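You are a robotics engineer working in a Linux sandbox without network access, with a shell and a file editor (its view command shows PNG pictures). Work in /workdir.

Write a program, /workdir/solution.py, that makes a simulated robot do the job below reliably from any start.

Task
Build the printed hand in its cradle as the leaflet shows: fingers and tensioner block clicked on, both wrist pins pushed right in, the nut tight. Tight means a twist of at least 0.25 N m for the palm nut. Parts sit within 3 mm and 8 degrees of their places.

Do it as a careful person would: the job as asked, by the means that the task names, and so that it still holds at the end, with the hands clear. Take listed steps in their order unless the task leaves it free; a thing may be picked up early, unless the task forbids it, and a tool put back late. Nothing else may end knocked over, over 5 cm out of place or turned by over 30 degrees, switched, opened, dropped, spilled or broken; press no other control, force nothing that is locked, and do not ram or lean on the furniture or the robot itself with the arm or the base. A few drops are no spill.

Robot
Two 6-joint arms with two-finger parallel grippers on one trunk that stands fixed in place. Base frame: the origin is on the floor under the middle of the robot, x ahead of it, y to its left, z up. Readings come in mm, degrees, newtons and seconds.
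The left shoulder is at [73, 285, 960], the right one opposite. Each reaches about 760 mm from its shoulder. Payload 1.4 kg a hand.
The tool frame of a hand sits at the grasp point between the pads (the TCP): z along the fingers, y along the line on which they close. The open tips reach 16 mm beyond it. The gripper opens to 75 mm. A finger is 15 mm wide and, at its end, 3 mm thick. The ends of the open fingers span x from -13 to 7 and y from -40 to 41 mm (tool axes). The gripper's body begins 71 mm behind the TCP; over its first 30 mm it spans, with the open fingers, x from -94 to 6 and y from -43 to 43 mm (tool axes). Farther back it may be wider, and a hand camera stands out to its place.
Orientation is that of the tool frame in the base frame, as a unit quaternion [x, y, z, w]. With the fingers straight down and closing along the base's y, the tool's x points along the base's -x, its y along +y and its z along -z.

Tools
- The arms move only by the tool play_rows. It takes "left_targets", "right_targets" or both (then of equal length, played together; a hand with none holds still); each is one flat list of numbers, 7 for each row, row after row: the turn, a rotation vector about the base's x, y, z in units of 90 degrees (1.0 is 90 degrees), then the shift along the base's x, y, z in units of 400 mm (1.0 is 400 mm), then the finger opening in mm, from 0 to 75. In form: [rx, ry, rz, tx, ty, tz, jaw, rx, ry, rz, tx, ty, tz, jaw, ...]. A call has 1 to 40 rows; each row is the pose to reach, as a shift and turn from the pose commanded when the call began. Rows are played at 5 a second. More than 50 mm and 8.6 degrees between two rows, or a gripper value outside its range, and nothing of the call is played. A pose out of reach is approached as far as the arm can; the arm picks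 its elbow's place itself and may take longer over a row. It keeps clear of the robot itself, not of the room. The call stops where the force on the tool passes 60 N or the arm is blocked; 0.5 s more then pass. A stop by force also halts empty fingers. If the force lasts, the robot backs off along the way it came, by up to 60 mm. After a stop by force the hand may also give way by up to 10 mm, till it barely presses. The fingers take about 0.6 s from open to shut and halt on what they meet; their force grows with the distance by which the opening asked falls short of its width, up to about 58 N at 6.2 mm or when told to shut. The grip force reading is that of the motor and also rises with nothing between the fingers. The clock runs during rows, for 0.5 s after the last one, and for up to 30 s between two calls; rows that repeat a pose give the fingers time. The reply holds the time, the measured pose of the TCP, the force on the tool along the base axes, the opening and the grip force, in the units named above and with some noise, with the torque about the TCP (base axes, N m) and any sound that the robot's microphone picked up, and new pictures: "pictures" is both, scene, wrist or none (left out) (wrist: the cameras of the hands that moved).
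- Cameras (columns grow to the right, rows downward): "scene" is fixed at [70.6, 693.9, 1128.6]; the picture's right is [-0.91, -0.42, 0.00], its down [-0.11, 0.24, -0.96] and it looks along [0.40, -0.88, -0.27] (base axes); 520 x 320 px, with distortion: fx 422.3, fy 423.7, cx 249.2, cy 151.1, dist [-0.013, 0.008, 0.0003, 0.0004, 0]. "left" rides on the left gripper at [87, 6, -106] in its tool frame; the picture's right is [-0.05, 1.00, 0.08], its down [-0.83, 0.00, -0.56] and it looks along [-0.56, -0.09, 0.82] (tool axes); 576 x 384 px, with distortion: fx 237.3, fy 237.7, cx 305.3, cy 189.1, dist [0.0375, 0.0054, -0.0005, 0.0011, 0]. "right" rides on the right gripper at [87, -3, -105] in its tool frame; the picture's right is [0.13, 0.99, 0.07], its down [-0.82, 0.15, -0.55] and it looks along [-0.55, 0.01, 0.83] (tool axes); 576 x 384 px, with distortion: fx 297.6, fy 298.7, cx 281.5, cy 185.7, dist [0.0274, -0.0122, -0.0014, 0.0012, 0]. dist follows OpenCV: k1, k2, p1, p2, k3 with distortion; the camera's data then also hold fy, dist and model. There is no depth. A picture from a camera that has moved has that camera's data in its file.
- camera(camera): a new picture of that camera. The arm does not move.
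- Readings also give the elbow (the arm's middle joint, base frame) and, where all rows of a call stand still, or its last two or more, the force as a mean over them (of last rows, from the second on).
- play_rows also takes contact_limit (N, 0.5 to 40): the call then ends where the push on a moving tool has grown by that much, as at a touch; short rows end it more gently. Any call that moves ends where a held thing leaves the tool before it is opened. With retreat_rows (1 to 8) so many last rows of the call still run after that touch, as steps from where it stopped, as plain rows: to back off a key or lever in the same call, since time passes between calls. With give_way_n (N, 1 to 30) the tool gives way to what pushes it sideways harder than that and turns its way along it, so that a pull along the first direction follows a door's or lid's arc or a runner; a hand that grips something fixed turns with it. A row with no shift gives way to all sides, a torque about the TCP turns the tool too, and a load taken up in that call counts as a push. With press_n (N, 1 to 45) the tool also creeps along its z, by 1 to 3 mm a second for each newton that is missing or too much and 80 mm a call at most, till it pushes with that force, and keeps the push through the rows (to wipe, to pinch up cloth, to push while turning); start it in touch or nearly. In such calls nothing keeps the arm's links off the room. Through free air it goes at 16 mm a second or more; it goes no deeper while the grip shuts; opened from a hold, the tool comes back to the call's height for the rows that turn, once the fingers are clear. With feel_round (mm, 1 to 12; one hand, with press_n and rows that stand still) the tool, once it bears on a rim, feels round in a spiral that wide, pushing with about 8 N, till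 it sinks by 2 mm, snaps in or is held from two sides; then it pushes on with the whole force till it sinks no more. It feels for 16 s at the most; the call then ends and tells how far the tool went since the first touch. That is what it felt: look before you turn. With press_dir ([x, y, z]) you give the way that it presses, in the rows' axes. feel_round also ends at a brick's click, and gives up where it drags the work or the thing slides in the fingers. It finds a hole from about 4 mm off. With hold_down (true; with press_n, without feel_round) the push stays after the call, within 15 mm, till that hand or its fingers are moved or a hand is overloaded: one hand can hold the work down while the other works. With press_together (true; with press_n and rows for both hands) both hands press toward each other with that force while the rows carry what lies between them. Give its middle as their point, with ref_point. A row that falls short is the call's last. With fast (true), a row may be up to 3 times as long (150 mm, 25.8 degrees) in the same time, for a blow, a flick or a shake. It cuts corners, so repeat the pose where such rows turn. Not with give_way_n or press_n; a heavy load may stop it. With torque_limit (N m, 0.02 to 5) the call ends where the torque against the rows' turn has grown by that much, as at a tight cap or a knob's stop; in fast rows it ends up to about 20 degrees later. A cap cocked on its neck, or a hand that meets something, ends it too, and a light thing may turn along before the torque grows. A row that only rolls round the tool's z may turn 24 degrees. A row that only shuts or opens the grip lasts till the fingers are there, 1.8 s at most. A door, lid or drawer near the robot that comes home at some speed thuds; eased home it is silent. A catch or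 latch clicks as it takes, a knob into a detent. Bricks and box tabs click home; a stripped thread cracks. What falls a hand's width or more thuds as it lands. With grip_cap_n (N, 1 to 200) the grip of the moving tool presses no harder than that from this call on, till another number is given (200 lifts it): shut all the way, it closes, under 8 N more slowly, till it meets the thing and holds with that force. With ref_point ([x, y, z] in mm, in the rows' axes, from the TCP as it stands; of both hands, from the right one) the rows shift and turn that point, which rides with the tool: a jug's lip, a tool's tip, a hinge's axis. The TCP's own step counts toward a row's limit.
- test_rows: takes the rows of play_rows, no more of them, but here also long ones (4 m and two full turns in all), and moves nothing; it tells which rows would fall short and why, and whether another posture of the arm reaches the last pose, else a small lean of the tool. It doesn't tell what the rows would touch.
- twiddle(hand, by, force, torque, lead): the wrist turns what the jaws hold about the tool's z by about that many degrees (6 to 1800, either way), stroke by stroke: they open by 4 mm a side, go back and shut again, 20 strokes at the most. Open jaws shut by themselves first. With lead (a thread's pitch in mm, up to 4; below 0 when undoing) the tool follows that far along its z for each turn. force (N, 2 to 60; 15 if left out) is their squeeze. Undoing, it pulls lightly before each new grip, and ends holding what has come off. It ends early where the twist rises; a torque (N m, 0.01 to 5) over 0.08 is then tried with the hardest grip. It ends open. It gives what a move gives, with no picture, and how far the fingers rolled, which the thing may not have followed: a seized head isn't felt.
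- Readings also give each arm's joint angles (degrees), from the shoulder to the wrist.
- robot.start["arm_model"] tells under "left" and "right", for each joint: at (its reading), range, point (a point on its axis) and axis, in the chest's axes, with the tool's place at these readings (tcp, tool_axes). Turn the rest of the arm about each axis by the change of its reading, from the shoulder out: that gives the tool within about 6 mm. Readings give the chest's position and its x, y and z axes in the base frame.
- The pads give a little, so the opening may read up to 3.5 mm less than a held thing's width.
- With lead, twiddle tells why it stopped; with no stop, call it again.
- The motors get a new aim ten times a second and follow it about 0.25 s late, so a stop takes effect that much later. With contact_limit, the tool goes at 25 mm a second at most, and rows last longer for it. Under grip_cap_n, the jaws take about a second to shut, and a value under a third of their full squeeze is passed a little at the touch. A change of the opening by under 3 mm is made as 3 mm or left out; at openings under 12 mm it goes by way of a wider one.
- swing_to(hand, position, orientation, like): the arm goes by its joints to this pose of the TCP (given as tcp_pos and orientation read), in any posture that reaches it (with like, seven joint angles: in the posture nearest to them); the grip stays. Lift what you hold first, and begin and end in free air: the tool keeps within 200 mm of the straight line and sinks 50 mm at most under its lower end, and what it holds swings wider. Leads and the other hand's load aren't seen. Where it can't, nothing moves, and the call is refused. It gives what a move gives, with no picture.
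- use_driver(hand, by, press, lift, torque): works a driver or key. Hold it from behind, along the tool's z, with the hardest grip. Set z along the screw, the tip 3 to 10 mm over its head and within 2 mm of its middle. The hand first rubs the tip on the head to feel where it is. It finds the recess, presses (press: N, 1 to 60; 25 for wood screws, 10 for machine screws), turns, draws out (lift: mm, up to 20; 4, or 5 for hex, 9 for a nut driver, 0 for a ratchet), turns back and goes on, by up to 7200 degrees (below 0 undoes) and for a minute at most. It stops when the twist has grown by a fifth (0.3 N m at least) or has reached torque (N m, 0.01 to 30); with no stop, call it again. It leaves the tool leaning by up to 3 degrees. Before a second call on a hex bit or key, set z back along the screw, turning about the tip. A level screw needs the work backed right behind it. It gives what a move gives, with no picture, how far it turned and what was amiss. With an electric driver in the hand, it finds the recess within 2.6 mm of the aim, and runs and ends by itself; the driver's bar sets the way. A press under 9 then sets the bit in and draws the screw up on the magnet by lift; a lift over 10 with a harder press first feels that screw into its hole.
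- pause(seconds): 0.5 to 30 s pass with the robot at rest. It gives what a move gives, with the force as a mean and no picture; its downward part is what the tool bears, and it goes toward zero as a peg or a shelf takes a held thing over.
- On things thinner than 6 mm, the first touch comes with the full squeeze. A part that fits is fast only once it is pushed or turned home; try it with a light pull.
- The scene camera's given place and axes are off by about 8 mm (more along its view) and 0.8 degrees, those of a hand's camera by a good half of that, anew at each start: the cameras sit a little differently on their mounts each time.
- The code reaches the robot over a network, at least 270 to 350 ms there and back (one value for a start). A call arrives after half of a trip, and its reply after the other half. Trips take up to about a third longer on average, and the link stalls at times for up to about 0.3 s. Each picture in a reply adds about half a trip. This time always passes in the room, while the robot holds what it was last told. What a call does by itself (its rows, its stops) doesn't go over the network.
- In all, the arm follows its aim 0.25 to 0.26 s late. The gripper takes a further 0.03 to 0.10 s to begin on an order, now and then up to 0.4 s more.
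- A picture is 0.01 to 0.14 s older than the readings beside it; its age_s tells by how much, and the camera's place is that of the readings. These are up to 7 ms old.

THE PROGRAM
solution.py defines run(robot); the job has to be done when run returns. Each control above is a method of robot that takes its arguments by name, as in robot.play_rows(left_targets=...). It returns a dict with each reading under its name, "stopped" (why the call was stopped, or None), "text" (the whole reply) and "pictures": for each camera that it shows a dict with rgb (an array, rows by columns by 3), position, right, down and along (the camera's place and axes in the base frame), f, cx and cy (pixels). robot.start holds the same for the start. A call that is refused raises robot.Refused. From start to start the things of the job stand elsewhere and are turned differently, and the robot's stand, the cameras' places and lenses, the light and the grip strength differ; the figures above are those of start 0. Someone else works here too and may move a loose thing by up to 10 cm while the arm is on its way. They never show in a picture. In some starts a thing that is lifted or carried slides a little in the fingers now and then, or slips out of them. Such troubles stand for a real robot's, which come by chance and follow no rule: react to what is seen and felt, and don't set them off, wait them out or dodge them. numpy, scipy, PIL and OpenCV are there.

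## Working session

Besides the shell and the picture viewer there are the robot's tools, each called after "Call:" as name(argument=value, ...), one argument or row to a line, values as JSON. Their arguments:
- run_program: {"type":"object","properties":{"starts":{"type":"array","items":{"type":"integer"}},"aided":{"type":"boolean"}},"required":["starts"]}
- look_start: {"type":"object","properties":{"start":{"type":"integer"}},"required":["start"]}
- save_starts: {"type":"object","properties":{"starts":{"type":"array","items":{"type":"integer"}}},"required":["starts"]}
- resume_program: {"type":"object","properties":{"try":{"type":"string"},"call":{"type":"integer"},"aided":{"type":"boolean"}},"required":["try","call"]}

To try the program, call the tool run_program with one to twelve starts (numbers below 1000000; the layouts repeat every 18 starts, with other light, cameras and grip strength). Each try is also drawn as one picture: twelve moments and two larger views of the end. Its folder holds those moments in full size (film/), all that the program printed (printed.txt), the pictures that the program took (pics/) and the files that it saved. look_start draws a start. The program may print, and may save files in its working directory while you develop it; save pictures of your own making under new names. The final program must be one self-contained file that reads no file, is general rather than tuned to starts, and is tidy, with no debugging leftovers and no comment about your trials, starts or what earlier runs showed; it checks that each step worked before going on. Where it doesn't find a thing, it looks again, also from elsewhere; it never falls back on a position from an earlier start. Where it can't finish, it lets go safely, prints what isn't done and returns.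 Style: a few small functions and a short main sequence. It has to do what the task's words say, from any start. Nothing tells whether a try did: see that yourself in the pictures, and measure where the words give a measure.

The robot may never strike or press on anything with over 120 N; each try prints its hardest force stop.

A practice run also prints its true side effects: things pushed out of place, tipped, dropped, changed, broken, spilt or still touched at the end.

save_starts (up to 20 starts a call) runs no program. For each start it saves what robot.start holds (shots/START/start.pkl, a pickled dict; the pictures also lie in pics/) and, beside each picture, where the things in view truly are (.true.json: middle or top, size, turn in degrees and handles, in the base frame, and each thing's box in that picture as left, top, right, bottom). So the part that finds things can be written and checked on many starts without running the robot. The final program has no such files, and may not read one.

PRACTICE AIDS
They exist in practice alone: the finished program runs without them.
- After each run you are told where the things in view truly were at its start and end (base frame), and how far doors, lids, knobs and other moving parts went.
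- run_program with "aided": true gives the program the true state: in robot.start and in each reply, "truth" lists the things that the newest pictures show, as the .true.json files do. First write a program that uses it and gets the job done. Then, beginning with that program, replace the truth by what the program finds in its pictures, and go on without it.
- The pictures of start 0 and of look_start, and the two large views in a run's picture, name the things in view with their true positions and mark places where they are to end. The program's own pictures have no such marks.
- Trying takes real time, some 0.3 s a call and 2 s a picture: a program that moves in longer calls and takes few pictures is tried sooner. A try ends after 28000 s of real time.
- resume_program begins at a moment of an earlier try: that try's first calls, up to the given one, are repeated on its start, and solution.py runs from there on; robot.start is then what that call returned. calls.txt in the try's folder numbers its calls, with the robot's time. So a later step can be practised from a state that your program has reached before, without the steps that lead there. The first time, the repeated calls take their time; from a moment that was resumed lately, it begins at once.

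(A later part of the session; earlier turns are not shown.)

```bash
cd /workdir && cat src/50_world.py
```

```text
# ---------------------------------------------------------------- what has been seen

HUES = {'purple': (265, 35), 'red': (357, 16), 'orange': (21, 14), 'yellow': (47, 16), 'green': (125, 55),
        'blue': (222, 25), 'pink': (335, 20), 'brass': (43, 18)}
# How far a pose may be off: turns about x, y and z, then shifts.
ON_TABLE, ON_CRADLE = (0.5, 0.5, 30, 50, 50, 0.3), (6, 6, 30, 50, 50, 1.5)
IN_PLACE, LIFTED = (0.4, 0.4, 1.5, 1.5, 1, 0.4), (3, 3, 1.5, 1.5, 1, 6)
GRIPPED, SLIPPED = (2, 3, 2, 1, 0.7, 1), (3, 15, 3, 6, 1, 6)
FIRM, LOOSE = (4, 4, 5, 5, 5, 5), (6, 6, 10, 20, 20, 20)


class Estimate:
    """Robust least squares over everything seen so far."""

    def __init__(self):
        self.x, self.spread, self.facts = np.zeros(0), np.zeros(0), []

    def unknowns(self, *spread):
        self.x, self.spread = np.r_[self.x, np.zeros(len(spread))], np.r_[self.spread, spread]
        return np.arange(len(self.x))[-len(spread):]

    def learn(self, index, misfit):
        """Notes that misfit(), six numbers that depend on the given unknowns, should vanish."""
        now, slopes = misfit(), np.zeros((6, len(index)))
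        for column, i in enumerate(index):
            self.x[i] += 0.01
            slopes[:, column] = (misfit() - now) / 0.01
            self.x[i] -= 0.01
        self.facts.append((slopes.ravel(), np.tile(index, 6), [len(index)] * 6, now - slopes @ self.x[index]))

    def solve(self):
        slopes, columns, counts, base = map(np.concatenate, zip(*self.facts))
        slopes = sparse.csr_matrix((slopes, columns, np.r_[0, np.cumsum(counts)]), (len(base), len(self.x)))
        for tolerance in (1000, 100, 20, 20):
            misfit = ((base + slopes @ self.x).reshape(-1, 6) ** 2).sum(1)
            weighted = slopes.T @ sparse.diags(np.repeat(1 / (1 + misfit / tolerance), 6))
            self.x = spsolve((weighted @ slopes + sparse.diags(self.spread ** -2)).tocsc(), -weighted @ base)


class Frame:
    """A pose that hangs on another one, with six unknown corrections about a pivot."""

    def __init__(self, estimate, parent, base, spread, pivot=None):
        self.estimate, self.parent, self.base, self.own = estimate, parent, base, estimate.unknowns(*spread)
        self.pivot = base if pivot is None else at(*pivot)
        self.beyond = inv(self.pivot) @ base

    def unknowns(self):
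        return np.r_[self.parent.unknowns(), self.own] if self.parent else self.own

    def local(self):
        return self.pivot @ untwist(self.estimate.x[self.own]) @ self.beyond

    def pose(self):
        return self.parent.pose() @ self.local() if self.parent else self.local()


class Posture:
    """Where an arm's tool truly is at given joint readings."""

    def __init__(self, arm, q):
        self.unknowns, self.pose = arm.unknowns, functools.partial(arm.real, q)


class Hand:
    """An arm's tool as it stood for its latest picture: what a held thing hangs on."""

    def __init__(self, arm):
        self.arm = arm

    def unknowns(self):
        return self.arm.view.tool.unknowns()

    def pose(self):
        return self.arm.view.tool.pose()


class View(Picture):
    """A picture of a hand camera, with the gripper blanked out and its grey used to balance the colours."""

    def __init__(self, arm, data, opening):
        super().__init__(data)
        self.arm = arm
        q = inverse(inv(arm.foot.base) @ camera_pose(data) @ inv(arm.bracket.base))
        self.stretch = ramp(q[2], 45, 20) ** 2  # the readings are least true with the elbow nearly straight
        self.tool = Frame(arm.estimate, Posture(arm, q), np.eye(4), np.repeat([0.15 + self.stretch / 3, 0.6 + 6 * self.stretch], 3))
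        gripper = np.zeros(self.free.shape, np.uint8)
        for corners, _ in jaw_solids(arm.side, opening) + [(box(-94, 2, -48, 48, -110, -70), 'own')]:
            cv2.fillConvexPoly(gripper, cv2.convexHull(np.int32(self.pixels(moved(inv(arm.bracket.pose()), corners)))), 1)
        self.free &= cv2.dilate(gripper, np.ones((7, 7))) == 0
        grey = np.median(unit(self.rgb[gripper > 0] + 2.0), axis=0)
        hsv = cv2.cvtColor(cv2.GaussianBlur(np.float32(self.rgb / grey), (0, 0), 0.8), cv2.COLOR_RGB2HSV)
        self.hsv = np.float16(hsv / (1, 1, np.median(hsv[self.free, 2])))

    def camera(self):
        return self.tool.pose() @ self.arm.bracket.pose()

    def likeness(self, colour, pixels):
        """How much the given pixels look like a colour, from 0 to 1."""
        hue, saturation, value = np.moveaxis(np.float32(self.read(self.hsv, pixels)), -1, 0)
        if colour == 'black':
            return ramp(value, 1.0, 0.4) * ramp(saturation * value, 0.3, 0.1)
        if colour == 'white':
            return ramp(value, 0.5, 1.2) * ramp(saturation, 0.35, 0.08)
        if colour == 'grey':
            return ramp(saturation, 0.35, 0.15)
        middle, width = HUES[colour]
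        return np.exp(-(((hue - middle + 180) % 360 - 180) / width) ** 2) * ramp(saturation, 0.1, 0.8 if 0 < middle < 60 else 0.6)


class Thing:
    def __init__(self, name, colour, solids, spacing=1.2):
        self.name, self.colour, self.shape, self.frame = name, colour, Shape(solids, spacing), None
        self.rests = [self.touching(at())]
        self.least_score = {'white': 0.38, 'black': 0.27, 'brass': 0.27}.get(colour, 0.19)

    def touching(self, T):
        """A pose like T in which the thing just touches the ground."""
        return at(z=-moved(T, self.shape.corners)[:, 2].min()) @ T

    def unknowns(self):
        return self.frame.unknowns()

    def pose(self):
        return self.frame.pose()


def nearest_rest(rests, T):
    return max(rests, key=lambda rest: rest[2, :3] @ T[2, :3])


class Sighting:
    """A thing fitted into one view. Its pose is the camera's view of it, in the kit's units."""

    def __init__(self, view, thing, guess, index, spread=LOOSE):
        self.view, self.thing, shape = view, thing, thing.shape
        self.pose, self.firmness = view.fit(shape, guess, index, spread)
        self.edges = view.agreement(shape, [self.pose], index, 0.3)[0]
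        pixels = view.pixels(moved(self.pose, shape.skin))
        shown = view.shows(pixels) & ~shape.hides(inv(self.pose)[:3, 3], shape.skin)
        matches = [view.likeness(colour, pixels[shown & (shape.skin_paints == paint)])
                   for paint, colour in (('own', thing.colour), ('black', 'black'))]
        self.colours = min([match.mean() for match in matches if len(match) > 4], default=0)
        self.score = self.edges * np.sqrt(self.colours)


class World:
    def __init__(self, things):
        self.estimate, self.things = Estimate(), things
        self.table = Frame(self.estimate, None, at(400, 0, 742), (0.01, 0.01, 0.01, 0.01, 0.01, 12))
        self.size = self.estimate.unknowns(6)

    @property
    def scale(self):
        return 0.95 + self.estimate.x[self.size[0]] / 100

    @property
    def level(self):
        return self.table.pose()[2, 3]

    def rescaled(self, T, power=1):
        T = np.array(T)
        T[..., :3, 3] *= self.scale ** power
        return T

    def seen_from(self, view, T):
        return self.rescaled(inv(view.camera()) @ T, -1)

    def floor(self, spot):
        """The height of what a thing would lie on at a spot: the table or the cradle."""
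        cradle, column = self.things[0], np.array([(*spot[:2], self.level + height) for height in range(20)])
        if not cradle.frame:
            return self.level
        inside = cradle.shape.depths(moved(inv(cradle.pose()), column) / self.scale).min(1) < 0.5
        return column[inside, 2].max(initial=self.level)

    def middle(self, thing):
        return moved(thing.pose(), thing.shape.middle * self.scale)

    def distances(self, points, part=None, part_pose=None):
        """How far points are from the known things, up to 15 mm. A part may be taken to lie at another pose."""
        distances = np.full(len(points), 15.0)
        for thing in self.things:
            if thing.frame:
                inside = moved(inv(part_pose if thing is part else thing.pose()), points) / self.scale
                close = norm(inside - thing.shape.middle, axis=1) < thing.shape.radius + 15
                if close.any():
                    distances[close] = np.minimum(distances[close], thing.shape.depths(inside[close]).min(1))
        return distances

    def hidden(self, view, points, skip=None, margin=-0.3):
        """Which points lie behind a thing whose place is known."""
        hidden, eye = np.zeros(len(points), bool), view.camera()[:3, 3]
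        rays = unit(points - eye)
        for thing in self.things:
            if thing.frame and thing is not skip:
                close = ~hidden & (norm(np.cross(rays, self.middle(thing) - eye), axis=1) < thing.shape.radius + 5)
                if close.any():
                    inward = inv(thing.pose())
                    hidden[close] = thing.shape.hides(moved(inward, eye) / self.scale,
                                                     moved(inward, points[close]) / self.scale, margin)
        return hidden

    def open_edges(self, view, thing, seen):
        """The edge points of a thing that a view shows, and their share of those that face it."""
        index = thing.shape.edges(inv(seen)[:3, 3])
        points = moved(seen, thing.shape.points[index])
        shown = view.shows(view.pixels(points)) & (points[:, 2] > 20)
        shown[shown] = ~self.hidden(view, moved(view.camera(), points[shown] * self.scale), thing)
        return index[shown], shown.sum() / max(len(index), 1)

    def accept(self, sighting):
        view, frame = sighting.view, sighting.thing.frame
        ray = sighting.pose[:3, :3].T @ moved(sighting.pose, sighting.thing.shape.middle)
        doubt = inv(sighting.firmness + np.eye(6) * 1e-4) + np.diag([12 / sighting.thing.shape.radius] * 3 + [0.25] * 3) ** 2
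        doubt[3:, 3:] += np.outer(ray, ray) * (0.6 / sighting.thing.shape.radius) ** 2
        weight = np.linalg.cholesky(inv(doubt)).T
        index = np.unique(np.r_[view.tool.unknowns(), view.arm.bracket.own, frame.unknowns(), self.size])
        self.estimate.learn(index, lambda: weight @ twist(inv(sighting.pose) @ self.seen_from(view, frame.pose())))

    def put(self, thing, T, parent, spread, pivot=None):
        """Hangs a thing on a parent at about pose T. The spread is meant along the parent's axes."""
        local = inv(parent.pose()) @ T
        thing.frame = Frame(self.estimate, parent, local, spread, local[:3, 3] if pivot is None else pivot)

    def track(self, view, thing, doubt=3, least=0.35, spread=LOOSE):
        """The thing as a view shows it within doubt of where it is expected; None if too little of it is in sight."""
        seen = self.seen_from(view, thing.pose())
        middle = moved(seen, thing.shape.middle)
        if middle[2] < 0.45 * norm(middle) - thing.shape.radius or norm(middle) > 400 + 3 * thing.shape.radius:
            return None
        index, share = self.open_edges(view, thing, seen)
        if share >= least:
            steps = around(doubt, max(norm(middle) / 220, doubt / 20))
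            poses = shifted(seen, steps, steps)
            seen = poses[view.agreement(thing.shape, poses, index[::len(index) // 200 + 1], 1.2).argmax()]
            index, share = self.open_edges(view, thing, seen)
        return Sighting(view, thing, seen, index, spread) if share >= least else None

    def spots(self, views, thing, centre, reach):
        """Places on the table where the views show a patch of a thing's colour, the clearest first."""
        x, y = np.meshgrid(around(reach[0], 3), around(reach[1], 3))
        points = moved(centre, np.dstack([x, y, 0 * x]))
        points[..., 2] = self.level + 0.6 * np.ptp(thing.shape.corners[:, 2])
        window = np.ones((int(thing.shape.radius / 3) * 2 + 3,) * 2)
        total, weights = np.zeros(x.shape), np.full(x.shape, 0.1)
        for view in views:
            seen = moved(inv(view.camera()), points)
            pixels, distance = view.pixels(seen), norm(seen, axis=2)
            shown = view.shows(pixels) & (seen[..., 2] > 20) & (distance < 500 + 2 * thing.shape.radius)
            like = np.ones(x.shape, np.float32)
            like[shown] = view.likeness(thing.colour, pixels[shown])
            weight = shown * (300 / distance) ** 2
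            total += weight * cv2.morphologyEx(like, cv2.MORPH_TOPHAT, window)
            weights += weight
        like = np.subtract(*[cv2.GaussianBlur(total / weights, (0, 0), thing.shape.radius / k) for k in (10, 3)])
        peaks = (like == cv2.dilate(like, window)) & (like > 0.03)
        return points[peaks][np.argsort(-like[peaks])]

    def witnesses(self, views, thing, spot):
        """The views that show a spot and what lies around it, the nearest first."""
        ring = spot + prism(np.vstack([circle(0, 0, k * thing.shape.radius, 6) for k in (0.3, 0.7)]), 0, 0)
        shares = [(view.shows(view.pixels(moved(inv(view.camera()), ring))) & ~self.hidden(view, ring, thing, 1)).mean()
                  for view in views]
        ranked = [(norm(view.camera()[:3, 3] - spot) / share ** 2, view) for view, share in zip(views, shares) if share > 0.7]
        return [view for distance, view in sorted(ranked, key=lambda pair: pair[0]) if distance < 550 + 3 * thing.shape.radius]

    def examine(self, view, thing, spot, rests):
        """The best sighting of a thing that lies near a spot."""
        shape, floor, sightings = thing.shape, self.floor(spot), []
        steps = around(4 + shape.radius / 4, max(norm(spot - view.camera()[:3, 3]) / 160, shape.radius / 20))
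        for rest in rests:
            lying, scores, guesses = self.rescaled(at(*-moved(rest, shape.middle)[:2]) @ rest), [], []
            for yaw in range(0, 360, 10):
                poses = self.seen_from(view, shifted(at(*spot[:2], floor, yaw) @ lying, steps, steps))
                agreement = view.agreement(shape, poses, shape.edges(inv(poses[len(poses) // 2])[:3, 3], 200), 1.2)
                scores.append(agreement.max())
                guesses.append(poses[agreement.argmax()])
            peaks = scores * (scores >= np.maximum(np.roll(scores, 1), np.roll(scores, -1)))
            sightings += [Sighting(view, thing, guesses[i], shape.edges(inv(guesses[i])[:3, 3], 600))
                          for i in np.argsort(-peaks)[:3]]
        best = max(sightings, key=lambda sighting: sighting.score)
        return min((sighting for sighting in sightings if sighting is best or sighting.score > 0.7 * best.score),
                   key=lambda sighting: view.unexplained(shape, sighting.pose, moved(best.pose, shape.middle)))

    def apart(self, view, thing):
        """How clear of other black the table is round a black thing, which a corner of anything dark resembles."""
        ring = prism(circle(*self.middle(thing)[:2], 1.8 * thing.shape.radius), self.level, self.level)
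        pixels = view.pixels(moved(inv(view.camera()), ring))
        dark = view.likeness('black', pixels) * view.shows(pixels) * ~self.hidden(view, ring)
        return 1 - dark.mean() * (thing.colour == 'black')

    def find(self, thing, views, centre, reach):
        """Looks for a thing within reach (x, y) of a pose on the table. Tells whether it was found."""
        best, tried, rests = (thing.least_score, None, []), 0, thing.rests if thing.touched else thing.rests[:1]
        for spot in self.spots(views, thing, centre, reach)[:80]:
            witnesses = self.witnesses(views, thing, spot)[:4] if tried < 8 else []
            tried += bool(witnesses)
            for view in witnesses[:2]:
                self.put(thing, self.grounded(self.examine(view, thing, spot, rests), rests), self.table, ON_TABLE)
                sightings = list(filter(None, (self.track(view, thing, 4, 0.6, FIRM) for view in witnesses)))
                score = sum(sighting.score * self.apart(sighting.view, thing) for sighting in sightings) / (len(sightings) + 0.2)
                best = max(best, (score, thing.frame, sightings), key=lambda trial: trial[0])
        thing.score, thing.frame, sightings = best
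        for sighting in sightings:
            self.accept(sighting)
        self.estimate.solve()
        return bool(sightings)

    def lying(self, thing, T, rests):
        """The pose in which a thing comes to lie when it is let go at pose T."""
        rest, middle = self.rescaled(nearest_rest(rests, T)), thing.shape.middle * self.scale
        spot = moved(T, middle)
        return at(*spot[:2], self.floor(spot), yaw_of(T @ inv(rest))) @ at(*-moved(rest, middle)[:2]) @ rest

    def grounded(self, sighting, rests):
        """The lying pose that looks most like a sighting."""
        camera, thing = sighting.view.camera(), sighting.thing
        T, middle = camera @ self.rescaled(sighting.pose), thing.shape.middle * self.scale
        ray, drop = moved(T, middle) - camera[:3, 3], moved(self.lying(thing, T, rests) - T, middle)[2]
        return self.lying(thing, at(*ray * drop / ray[2]) @ T, rests)

    def calibrate(self, views, things):
        """Learns the arms' errors, the table's height and the kit's size from parts that several views show."""
        sightings, known = [], len(self.estimate.facts)
        for thing in things:
            found = [self.examine(view, thing, spot, thing.rests[:1]) for view in views
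                     for spot in self.spots([view], thing, at(450, -100), (330, 800))[:2] if self.witnesses([view], thing, spot)]
            best = max(found, key=lambda sighting: sighting.score, default=None)
            if best and best.score > 0.25:
                self.put(thing, self.grounded(best, thing.rests[:1]), self.table, ON_TABLE)
                sightings += [sighting for sighting in found if sighting.score > 0.6 * best.score
                              and near(self.grounded(sighting, thing.rests[:1]), thing.pose(), 80, 20)]
        for _ in range(3):
            del self.estimate.facts[known:]
            for sighting in sightings:
                self.accept(sighting)
            self.estimate.solve()

    def find_fixture(self, thing, views, centre, reach, exact=True):
        """Finds a large thing by its outline, within reach (x, y, turn) of a pose on the table."""
        for step, blur in ((8, 4), (2, 1.2)):
            poses = np.vstack([shifted(centre @ at(yaw=yaw), around(reach[0], step), around(reach[1], step))
                               for yaw in around(reach[2], step / 2)])
            scores = 0
            for view in views:
                seen = self.seen_from(view, poses @ self.rescaled(thing.rests[0]))
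                index = thing.shape.edges(inv(seen[len(seen) // 2])[:3, 3], 150)
                scores += view.agreement(thing.shape, seen, index, blur)
            centre, reach = poses[scores.argmax()], (12, 12, 6)
        self.put(thing, centre @ self.rescaled(thing.rests[0]), self.table, (0.1, 0.1, 10, 30, 30, 1))
        sightings = [sighting for view in views if (sighting := self.track(view, thing, 3, 0.25)) and sighting.edges > 0.2]
        for sighting in sightings if exact else []:
            self.accept(sighting)
        self.estimate.solve()
        return len(sightings) > 1
```

```bash
cd /workdir && cat src/60_plan.py
```

```text
# ---------------------------------------------------------------- the parts, in the leaflet's order

SIDES_AND_BACK = 90 * X, -90 * X, 180 * X
# Where a fingertip can hold the hand down.
ON_PALM = [(46, y, 20.7) for y in range(-40, 41, 10)] + [(27.7, 0, 27), (15, -37.3, 20.7), (20, 38.7, 20.7), (-10.5, 26, 20.7)]
ON_LINKS = [moved(knuckle, (x, 0, 18.1)) for knuckle, *_ in FINGERS.values() for x in (-16, 13, 24)]


class Part(Thing):
    """A loose part. It goes to its place on a base from an offset, the entry, where it may first touch.

    Each grip is a point, a closing direction and a width; those as wide as the first serve to mount the part.
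    For a part that clicks on, clicks is the force with which it may be pressed down while it is held.
    """

    def __init__(self, name, colour, solids, base, place, entry, grips, falls=(), turns=(0,), lean=12, clicks=0):
        super().__init__(name, colour, solids)
        self.base, self.places, self.entry = base, [place @ at(yaw=turn) for turn in turns], entry
        self.grips, self.lean, self.clicks = grips, lean, clicks
        self.touched, self.mounted, self.done, self.mishaps = False, False, False, []
        self.rests += [self.touching(pose(fall)) for fall in falls]


def finger_part(name, colour, solids, base, place, end):
    grips = [((20, 0, 9.5), Y, 16.4), ((17, 0, 9), Z, 18), ((end / 2 - 3.6, 0, 9), X, end + 7.3)]  # the first clears the fork
    return Part(f'{colour} {name}', colour, solids, base, place, 13 * Z, grips, SIDES_AND_BACK, clicks=22)


def wrist_pin(name, cuff, side):
    solids = [(prism(circle(0, 0, 9.6, 6), -11.1, 0, 0), 'own'), (prism(circle(0, 0, 2.9), 0, 16.2, 0), 'steel')]
    return Part(name, 'black', solids, cuff, at(54.4, 41.5 * side, 14.4, -90 * side), 16 * side * Y,
                [((-12.5, 0, 0), Y, 19.2), ((3, 0, 0), X, 28.2), ((-2, 0, 0), Y, 18)], [-90 * Y], lean=-24)


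def kit(cradle):
    palm = Part('palm', 'blue', palm_solids(), cradle, at(), 8.5 * Z,
                [((3.5, 0, 14), unit(Y + skew * X), 14.8) for skew in (0, 0.5, -0.5)] + [((-22, 0, 12), Y, 64.6)])
    links = [finger_part('link', colour, link_solids(length), palm, knuckle, length + 7.3)
             for colour, (knuckle, length, _, _) in FINGERS.items()]
    for link in links[:3]:
        link.clicks = 12  # more would tip the palm, or pry an earlier link off
    tips = [finger_part('tip', link.colour, tip_solids(length), link, at(joint), length)
            for link, (_, joint, length, _) in zip(links, FINGERS.values())]
    bar = Part('tendon bar', 'pink', [slab(6.9, 24.4, 14.2), dot(0, 0, 3.6, 14.2)], palm, at(27.7, 0, 4.1), 23 * Z,
               [((0, 0, 10), Y, 48.8), ((0, 0, 8), X, 13.8), ((0, 0, 7), Z, 14.6)], (90 * Y, -90 * Y), (0, 180))
    cover = Part('cover', 'white', cover_solids(), palm, at(0, 0, 20.7), 16.6 * Z, [((14.9, 0, 7.5), X, 53), ((-6, 0, 7.5), Y, 69)])
    nut = Part('nut', 'brass', [(prism(circle(0, 0, 12.4, 24), 0, 11.4), 'own'), dot(0, 0, 3.2, 11.4)], palm,
               at(2.2, 0, 37.3), 1 * Z, [((0, 0, 8.5), Y, 24.8)], turns=range(0, 360, 20), lean=0)
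    cuff = Part('cuff', 'blue', cuff_solids(), palm, at(-78.2), 24 * Z,
                [((0, 0, 51), Y, 14.6), ((0, 0, 51), X, 25.4), ((54, 37, 15), Y, 6), ((54, -37, 15), Y, 6)])
    pins = [wrist_pin('first wrist pin', cuff, -1), wrist_pin('second wrist pin', cuff, 1)]
    block = Part('tensioner block', 'white', block_solids(), cuff, at(z=43.1), 9.7 * Z,
                 [((0, 0, 10), Y, 27.6), ((0, 0, 9), X, 39.6), ((0, 0, 8.5), Z, 17.4)], SIDES_AND_BACK, (0, 180), clicks=4)
    return [palm, *links, *tips, bar, cover, nut, cuff, *pins, block]


# ---------------------------------------------------------------- planning

TRUNK = Shape([(box(-100, 166, -440, 440, 789, 864), 'own')]
              + [(prism(circle(60, y, 70), 864, 1040), 'own') for y in (300, -300)], 100)
Grasp = collections.namedtuple('Grasp', 'cost arm hold width opening slack mounts')


@functools.cache
def gripper_points(side, opening):
    bulk = [box(-94, 0, -45, 45, -90, -69), prism(circle(-44, 0, 36, 8), -200, -90), box(0, 99, -20, 20, -131, -112)]
    shape = Shape(jaw_solids(side, opening) + [(corners, 'bulk') for corners in bulk], 4)
    return np.vstack([shape.points, shape.corners])


def clearance(world, arm, T, opening, part, part_pose):
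    """The room that the open gripper has at pose T, with the part lying at part_pose."""
    points = gripper_points(arm.side, round(min(opening, 75)))
    as_read = moved(arm.foot.base @ forward(arm.joints(T)), points)
    allowance, points = 0.05 * norm((points - PAD) * (1, 0.3, 1), axis=1), moved(T, points)
    room = np.minimum(points[:, 2] - world.level + 6 - allowance, world.distances(points, part, part_pose))
    from_trunk = TRUNK.depths(np.vstack([points, as_read])).min()
    return min((room - allowance).min(), from_trunk, from_trunk / 3)


def grasps(world, arms, part, T, slacks=((0, 0, 0),)):
    """All ways to hold a part that lies at pose T. With slack, the closing jaws turn the part into line."""
    down = -T[2, :3]
    for (number, (point, axis, width)), sign in itertools.product(enumerate(part.grips), (1, -1)):
        if abs(axis @ down) > 0.5:
            continue
        allowed = [slack for slack in slacks if np.radians(abs(slack[0])) * width < np.ptp(part.shape.corners @ down) / 2]
        square = at(*np.multiply(point, world.scale))
        square[:3, 0], square[:3, 1] = unit(np.cross(sign * axis, down)), sign * axis
        square[:3, 2] = np.cross(square[:3, 0], square[:3, 1])
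        for lean in range(-54, 61, 6):
            hold = square @ pose((0, -lean, 0)) @ at(*-PAD * (part.lean != 0, 1, 1))
            deepest = ((moved(hold, [(5.7, 0, 14.2), (-6.4, 0, 14.2)]) - square[:3, 3]) @ down).max()
            hold = at(*(6 * world.scale - deepest) * down) @ hold
            mounts = width == part.grips[0][2] and down[2] < -0.9 and abs(lean - part.lean) <= (18 if part.lean else 0)
            for arm, slack, place in itertools.product(arms, allowed, part.places[:len(part.places) // 2 or 1]):
                cost = 4 * (number > 0) + ((lean - part.lean) / 10) ** 2 + norm(slack)
                across = (width * world.scale + 14 * abs(np.sin(np.radians(slack[2])))) / np.cos(np.radians(slack[2]))
                yield Grasp(cost, arm, inv(part.places[0]) @ place @ hold, width * world.scale, across, slack,
                            mounts and not any(slack))


def tool_pose(grasp, T):
    rise = np.sin(np.radians(abs(grasp.slack[0]))) * grasp.opening / 2
    return at(z=rise) @ T @ grasp.hold @ pose(grasp.slack, PAD) @ at(*-PAD)


def feasible(world, part, T, options, gap, most=10, least_room=0):
    """The cheapest grasps that reach the part at pose T and have room with the jaws a gap wider than the part."""
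    opened = [grasp._replace(opening=grasp.opening + gap) for grasp in options]
    rated = [grasp._replace(cost=grasp.cost + grasp.arm.strain(tool) + 15 * sum(near(tool, other, 60, 15) for other in part.mishaps) ** 2)
             for grasp in opened for tool in [tool_pose(grasp, T)]]
    chosen = []
    for grasp in sorted(rated, key=cost_of):
        if grasp.cost < np.inf and sum(other.arm is grasp.arm for other in chosen) < most:
            room = clearance(world, grasp.arm, tool_pose(grasp, T), grasp.opening, part, T)
            if room > least_room:
                chosen.append(grasp._replace(cost=grasp.cost + max(3 - room, 0) ** 2))
    return sorted(chosen, key=cost_of)


def cost_of(option):
    return option[0]


def cheapest(options):
    if not options:
        raise Trouble('it cannot be reached')
    return options[0]


def mountings(world, arms, part):
    """The grasps with which a part can be put in its place."""
    found = []
    for place in part.places[:2]:
        T = part.base.pose() @ world.rescaled(place)
        found += feasible(world, part, T, [grasp for grasp in grasps(world, arms, part, T) if grasp.mounts], 4)
    if not found:
        raise Trouble('its place cannot be reached')
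    return sorted(found, key=cost_of)


def pickups(world, arms, part, most=10):
    slacks = [(0, 0, 0)] + [(roll, 0, yaw) for roll in (-24, -12, 0, 12, 24) for yaw in (-40, -20, 0, 20, 40) if roll or yaw]
    for allowed, gap, least_room in ((slacks[:1], 12, 0), (slacks, 9, 0), (slacks, 7, -2.5)):
        found = feasible(world, part, part.pose(), grasps(world, arms, part, part.pose(), allowed), gap, most, least_room)
        if found:
            break
    return found


def straddling(a, b, lean):
    """The tool's pose with a fingertip on each of two points."""
    T = at(*(a + b) / 2)
    T[:3, 0], T[:3, 1] = unit(np.cross(Z, b - a)), unit(b - a)
    T[:3, 2] = np.cross(T[:3, 0], T[:3, 1])
    return T @ pose((0, -lean, 0)) @ at(-5.7 if lean > 0 else 6.4, 0, -14.2)


def effort(arm, T, force=0):
    """What it costs an arm to be at pose T and press down there."""
    q = arm.joints(T)
    ahead = lead(q, -force * T[2, :3], FINGERTIP) if strain(q) < np.inf else 0 * q
    return arm.strain(T) + min(strain(q + ahead), 30) + norm(ahead) / 3 + 16 * (1 + T[2, 2])


def plan_bridge(world, arms, part, seat, palm, span):
    """How to press a part on with the fingertips: the arm, its pose and opening, the point to load and the axis to rock about.

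    On a finger's part, one fingertip presses while the other, at most a span away, keeps the palm from tipping.
    """
    spot = seat @ world.rescaled(at(part.shape.middle[0], 0, 18))
    if part.colour in FINGERS:
        anchors = moved(inv(spot) @ palm.pose(), np.multiply(ON_PALM + ON_LINKS * (part.base is not palm), world.scale))
        stances = [(abs(b[1]) / 5 - 550 / b[0], 0 * b, b, unit(b)) for b in anchors if b[0] < -30 and norm(b) < span]
    else:
        stances = [(0, 6 * axis, -6 * axis, 0 * axis) for axis in (X, Y)]
    options = [(cost + effort(arm, T, 50), arm, T, norm(b - a) - 2.7, moved(spot, 14 * back), spot[:3, :3] @ np.cross(back, Z))
               for (cost, a, b, back), arm, way, lean in itertools.product(stances, arms, (1, -1), range(-21, 46, 6))
               for T in [straddling(*moved(spot, (a, b)[::way]), lean)]]
    return cheapest(sorted(options, key=cost_of))[1:]


def plan_overview(arms, palm):
    """An arm and a pose with its camera over the hand's middle line, from where both wrist pins show against the plate."""
    poses = [palm.pose() @ at(-24, 0, 68, yaw) @ pose((0, 180 - lean, 0), (lean + ahead, 0, 0))
             for yaw, lean, ahead in itertools.product((0, 180), range(-12, 31, 6), (10, 30))]
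    return min(itertools.product(arms, poses), key=lambda option: effort(*option))


def plan_tap(world, arms, part, T, spot):
    """How to stand before a spot on a part at pose T so that an opening fingertip meets it along the spot's x."""
    options = [Grasp(((lean - 6) / 10) ** 2, arm, spot @ at(-21, yaw=yaw) @ pose((0, 180 - lean, 0)) @ at(*-FINGERTIP * Z),
                     0, 0, (0, 0, 0), False) for arm, yaw, lean in itertools.product(arms, (90, -90), range(-18, 37, 6))]
    return cheapest(feasible(world, part, T, options, 26, least_room=-np.inf))


def plan_stroke(arm, centre):
    """The longest run of poses that turn the tool clockwise about a point, each as upright as the arm's reach allows."""
    tilts = [pose(lean * unit(np.cross((centre - arm.foot.base)[:3, 3], Z)), centre[:3, 3]) for lean in np.arange(0, 4, 0.25)]
    poses = np.array([[tilt @ at(yaw=yaw) @ pose(180 * X) @ at(2.5, 0, -10) for tilt in tilts] for yaw in range(0, 360, 7)])
    poses = poses[np.arange(len(poses)), (arm.strain(poses) < np.inf).argmax(1)]
    poses = poses[np.argsort(arm.joints(poses)[:, 5])]
    return max(np.split(poses, np.flatnonzero(arm.strain(poses) == np.inf)), key=len)[1:]


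def cells(points):
    """Columns and rows in a map of the table."""
    return np.int32((points[:, :2] + (0, 1100)) / 2)


def free_poses(world, part, cradle, rest):
    """Poses on the table, lying on the given face, that leave a part room; and that room."""
    lying = world.rescaled(at(*-moved(rest, part.shape.middle)[:2]) @ rest)
    poses = np.vstack([shifted(at(450, 0, world.level, yaw) @ lying, around(260, 20), around(900, 20))
                       for yaw in range(0, 360, 15)])
    free = np.zeros((1100, 450), np.uint8)
    cv2.fillConvexPoly(free, cells(moved(cradle.pose(), [(220, 520, 0), (-98, 520, 0), (-160, 0, 0), (-98, -520, 0), (220, -520, 0)])), 1)
    free[:, :95] = 0
    for thing in world.things:
        if thing.frame and thing is not part:
            cv2.fillConvexPoly(free, cv2.convexHull(cells(moved(thing.pose(), thing.shape.corners * world.scale))), 0)
    rim = part.shape.corners[ConvexHull(moved(rest, part.shape.corners)[:, :2]).vertices]
    probes = np.vstack([rim, part.shape.skin[:int(part.shape.radius)]])
    distances, room = 2 * cv2.distanceTransform(free, cv2.DIST_L2, 5), np.inf
    for probe in np.insert(probes * world.scale, 3, 1, axis=1):
        column, row = cells(poses @ probe).T
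        room = np.minimum(room, distances[row, column])
    return poses[room > 8], room[room > 8]


def plan_rest(world, arm, part, cradle):
    """A pose on the table where an arm can lay down the part that it holds."""
    poses, room = free_poses(world, part, cradle, nearest_rest(part.rests, part.pose()))
    return poses[(arm.strain(poses @ inv(part.frame.local())) - np.minimum(room, 60) + 99 * (poses[:, 0, 3] < 300)).argmin()]


def has_room(world, part, grasp, T):
    return clearance(world, grasp.arm, T @ grasp.hold, grasp.width + 12, part, T) > 0


def tipping(world, part, options, before, after):
    """A part that is turned from one face to another is let go a little early, and tips over by itself.

    Returns its pose at that moment, seen from where it comes to lie, and the grasps that can get it there.
    """
    early = world.rescaled(inv(after) @ part.touching(pose(twist(before @ inv(after))[:3] / 4) @ after))
    afield = at(1500, 0, world.level) @ [world.rescaled(before), world.rescaled(after) @ early]
    return early, [grasp for grasp in options for upward in [(afield[1] @ grasp.hold)[2]]
                   if upward[2] < -0.45 and abs(upward[1]) < 0.3 and all(has_room(world, part, grasp, T) for T in afield)]


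def plan_relay(world, arms, part, cradle, mounting):
    """A grasp and a pose on the table that bring a part nearer to where one of the mounting grasps can take it."""
    now = nearest_rest(part.rests, part.pose())
    first = pickups(world, arms, part, 10 if now is part.rests[0] else 60)
    for rest in sorted(part.rests, key=lambda rest: (-round(rest[2, 2]), rest is not now)):
        early, usable = tipping(world, part, first, now, rest)
        onward = [grasp for better in part.rests if round(better[2, 2] - rest[2, 2]) == 1
                  for grasp in tipping(world, part, grasps(world, arms, part, rest), rest, better)[1]] or mounting
        if not usable:
            continue
        poses, room = free_poses(world, part, cradle, rest)
        leaving = np.array([grasp.cost + 10 * (1 + (rest @ early @ grasp.hold)[2, 2]) + grasp.arm.strain(poses @ early @ grasp.hold)
                            for grasp in usable])
        taking = np.array([grasp.cost + grasp.arm.strain(poses @ grasp.hold) for grasp in onward])
        costs = (leaving.min(0) + taking.min(0) + 10 * ramp(room, 40, 8)
                 + norm(poses[:, :2, 3] - part.pose()[:2, 3], axis=1) / 200 + 4 * ramp(poses[:, 0, 3], 340, 240))
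        for i in np.argsort(costs)[:min(300, np.isfinite(costs).sum())]:
            grasp, T = usable[leaving[:, i].argmin()], poses[i] @ early
            if has_room(world, part, grasp, T) and has_room(world, part, onward[taking[:, i].argmin()], poses[i]):
                return grasp, T
    return None


def plan_drag(world, arms, part):
    """A touch of the shut fingers on top of a part that the jaws can't get round, and a pose to slide it to."""
    T, skin = part.pose(), moved(part.pose(), part.shape.skin * world.scale)
    top = min(skin[skin[:, 2] > skin[:, 2].max() - 1.5], key=lambda point: norm(point - world.middle(part)))
    touches = []
    for arm, bearing, lean, roll in itertools.product(arms, range(0, 360, 30), range(10, 61, 10), range(0, 360, 30)):
        tool = at(*top, bearing) @ pose((0, 180 - lean, 0)) @ at(*-FINGERTIP * Z, roll)
        touches.append(Grasp(lean / 5, arm, inv(T) @ at(z=abs(tool[2, :2]) @ (6, 3) + 1) @ tool, 0, 0, (0, 0, 0), False))
    touches = feasible(world, part, T, touches, 0, 30)
    for length, bearing in itertools.product((40, 80, 120, 160), range(0, 360, 20)):
        shifts = np.outer(np.arange(length, 0, -20), at(yaw=bearing)[:3, 0])
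        path = [at(*shift) @ T for shift in shifts]
        if (all(world.distances(skin + shift, part, at()).min() > 0 for shift in shifts)
                and feasible(world, part, path[0], grasps(world, arms, part, path[0]), 24, 1)):
            for touch in touches:
                if all(feasible(world, part, step, [touch], 0) for step in path):
                    return touch, path[0]
    raise Trouble('it cannot be reached')


def plan(world, arms, part, cradle):
    """How to take a part next: a grasp, and where to set it down first if it can't go straight to its place."""
    options = mountings(world, arms, part)
    for margin in (8, np.inf):
        onward = [grasp for grasp in options if grasp.cost < options[0].cost + margin]
        alike = [grasp._replace(hold=inv(place) @ part.places[0] @ grasp.hold) for grasp in onward for place in part.places]
        direct = feasible(world, part, part.pose(), alike, 8) if part.pose()[2, 2] > 0.9 else []
        relayed = None if direct and direct[0].cost < options[0].cost + 55 else plan_relay(world, arms, part, cradle, onward)
        if relayed or direct:
            return relayed or (direct[0], None)
    return plan_drag(world, arms, part)
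```

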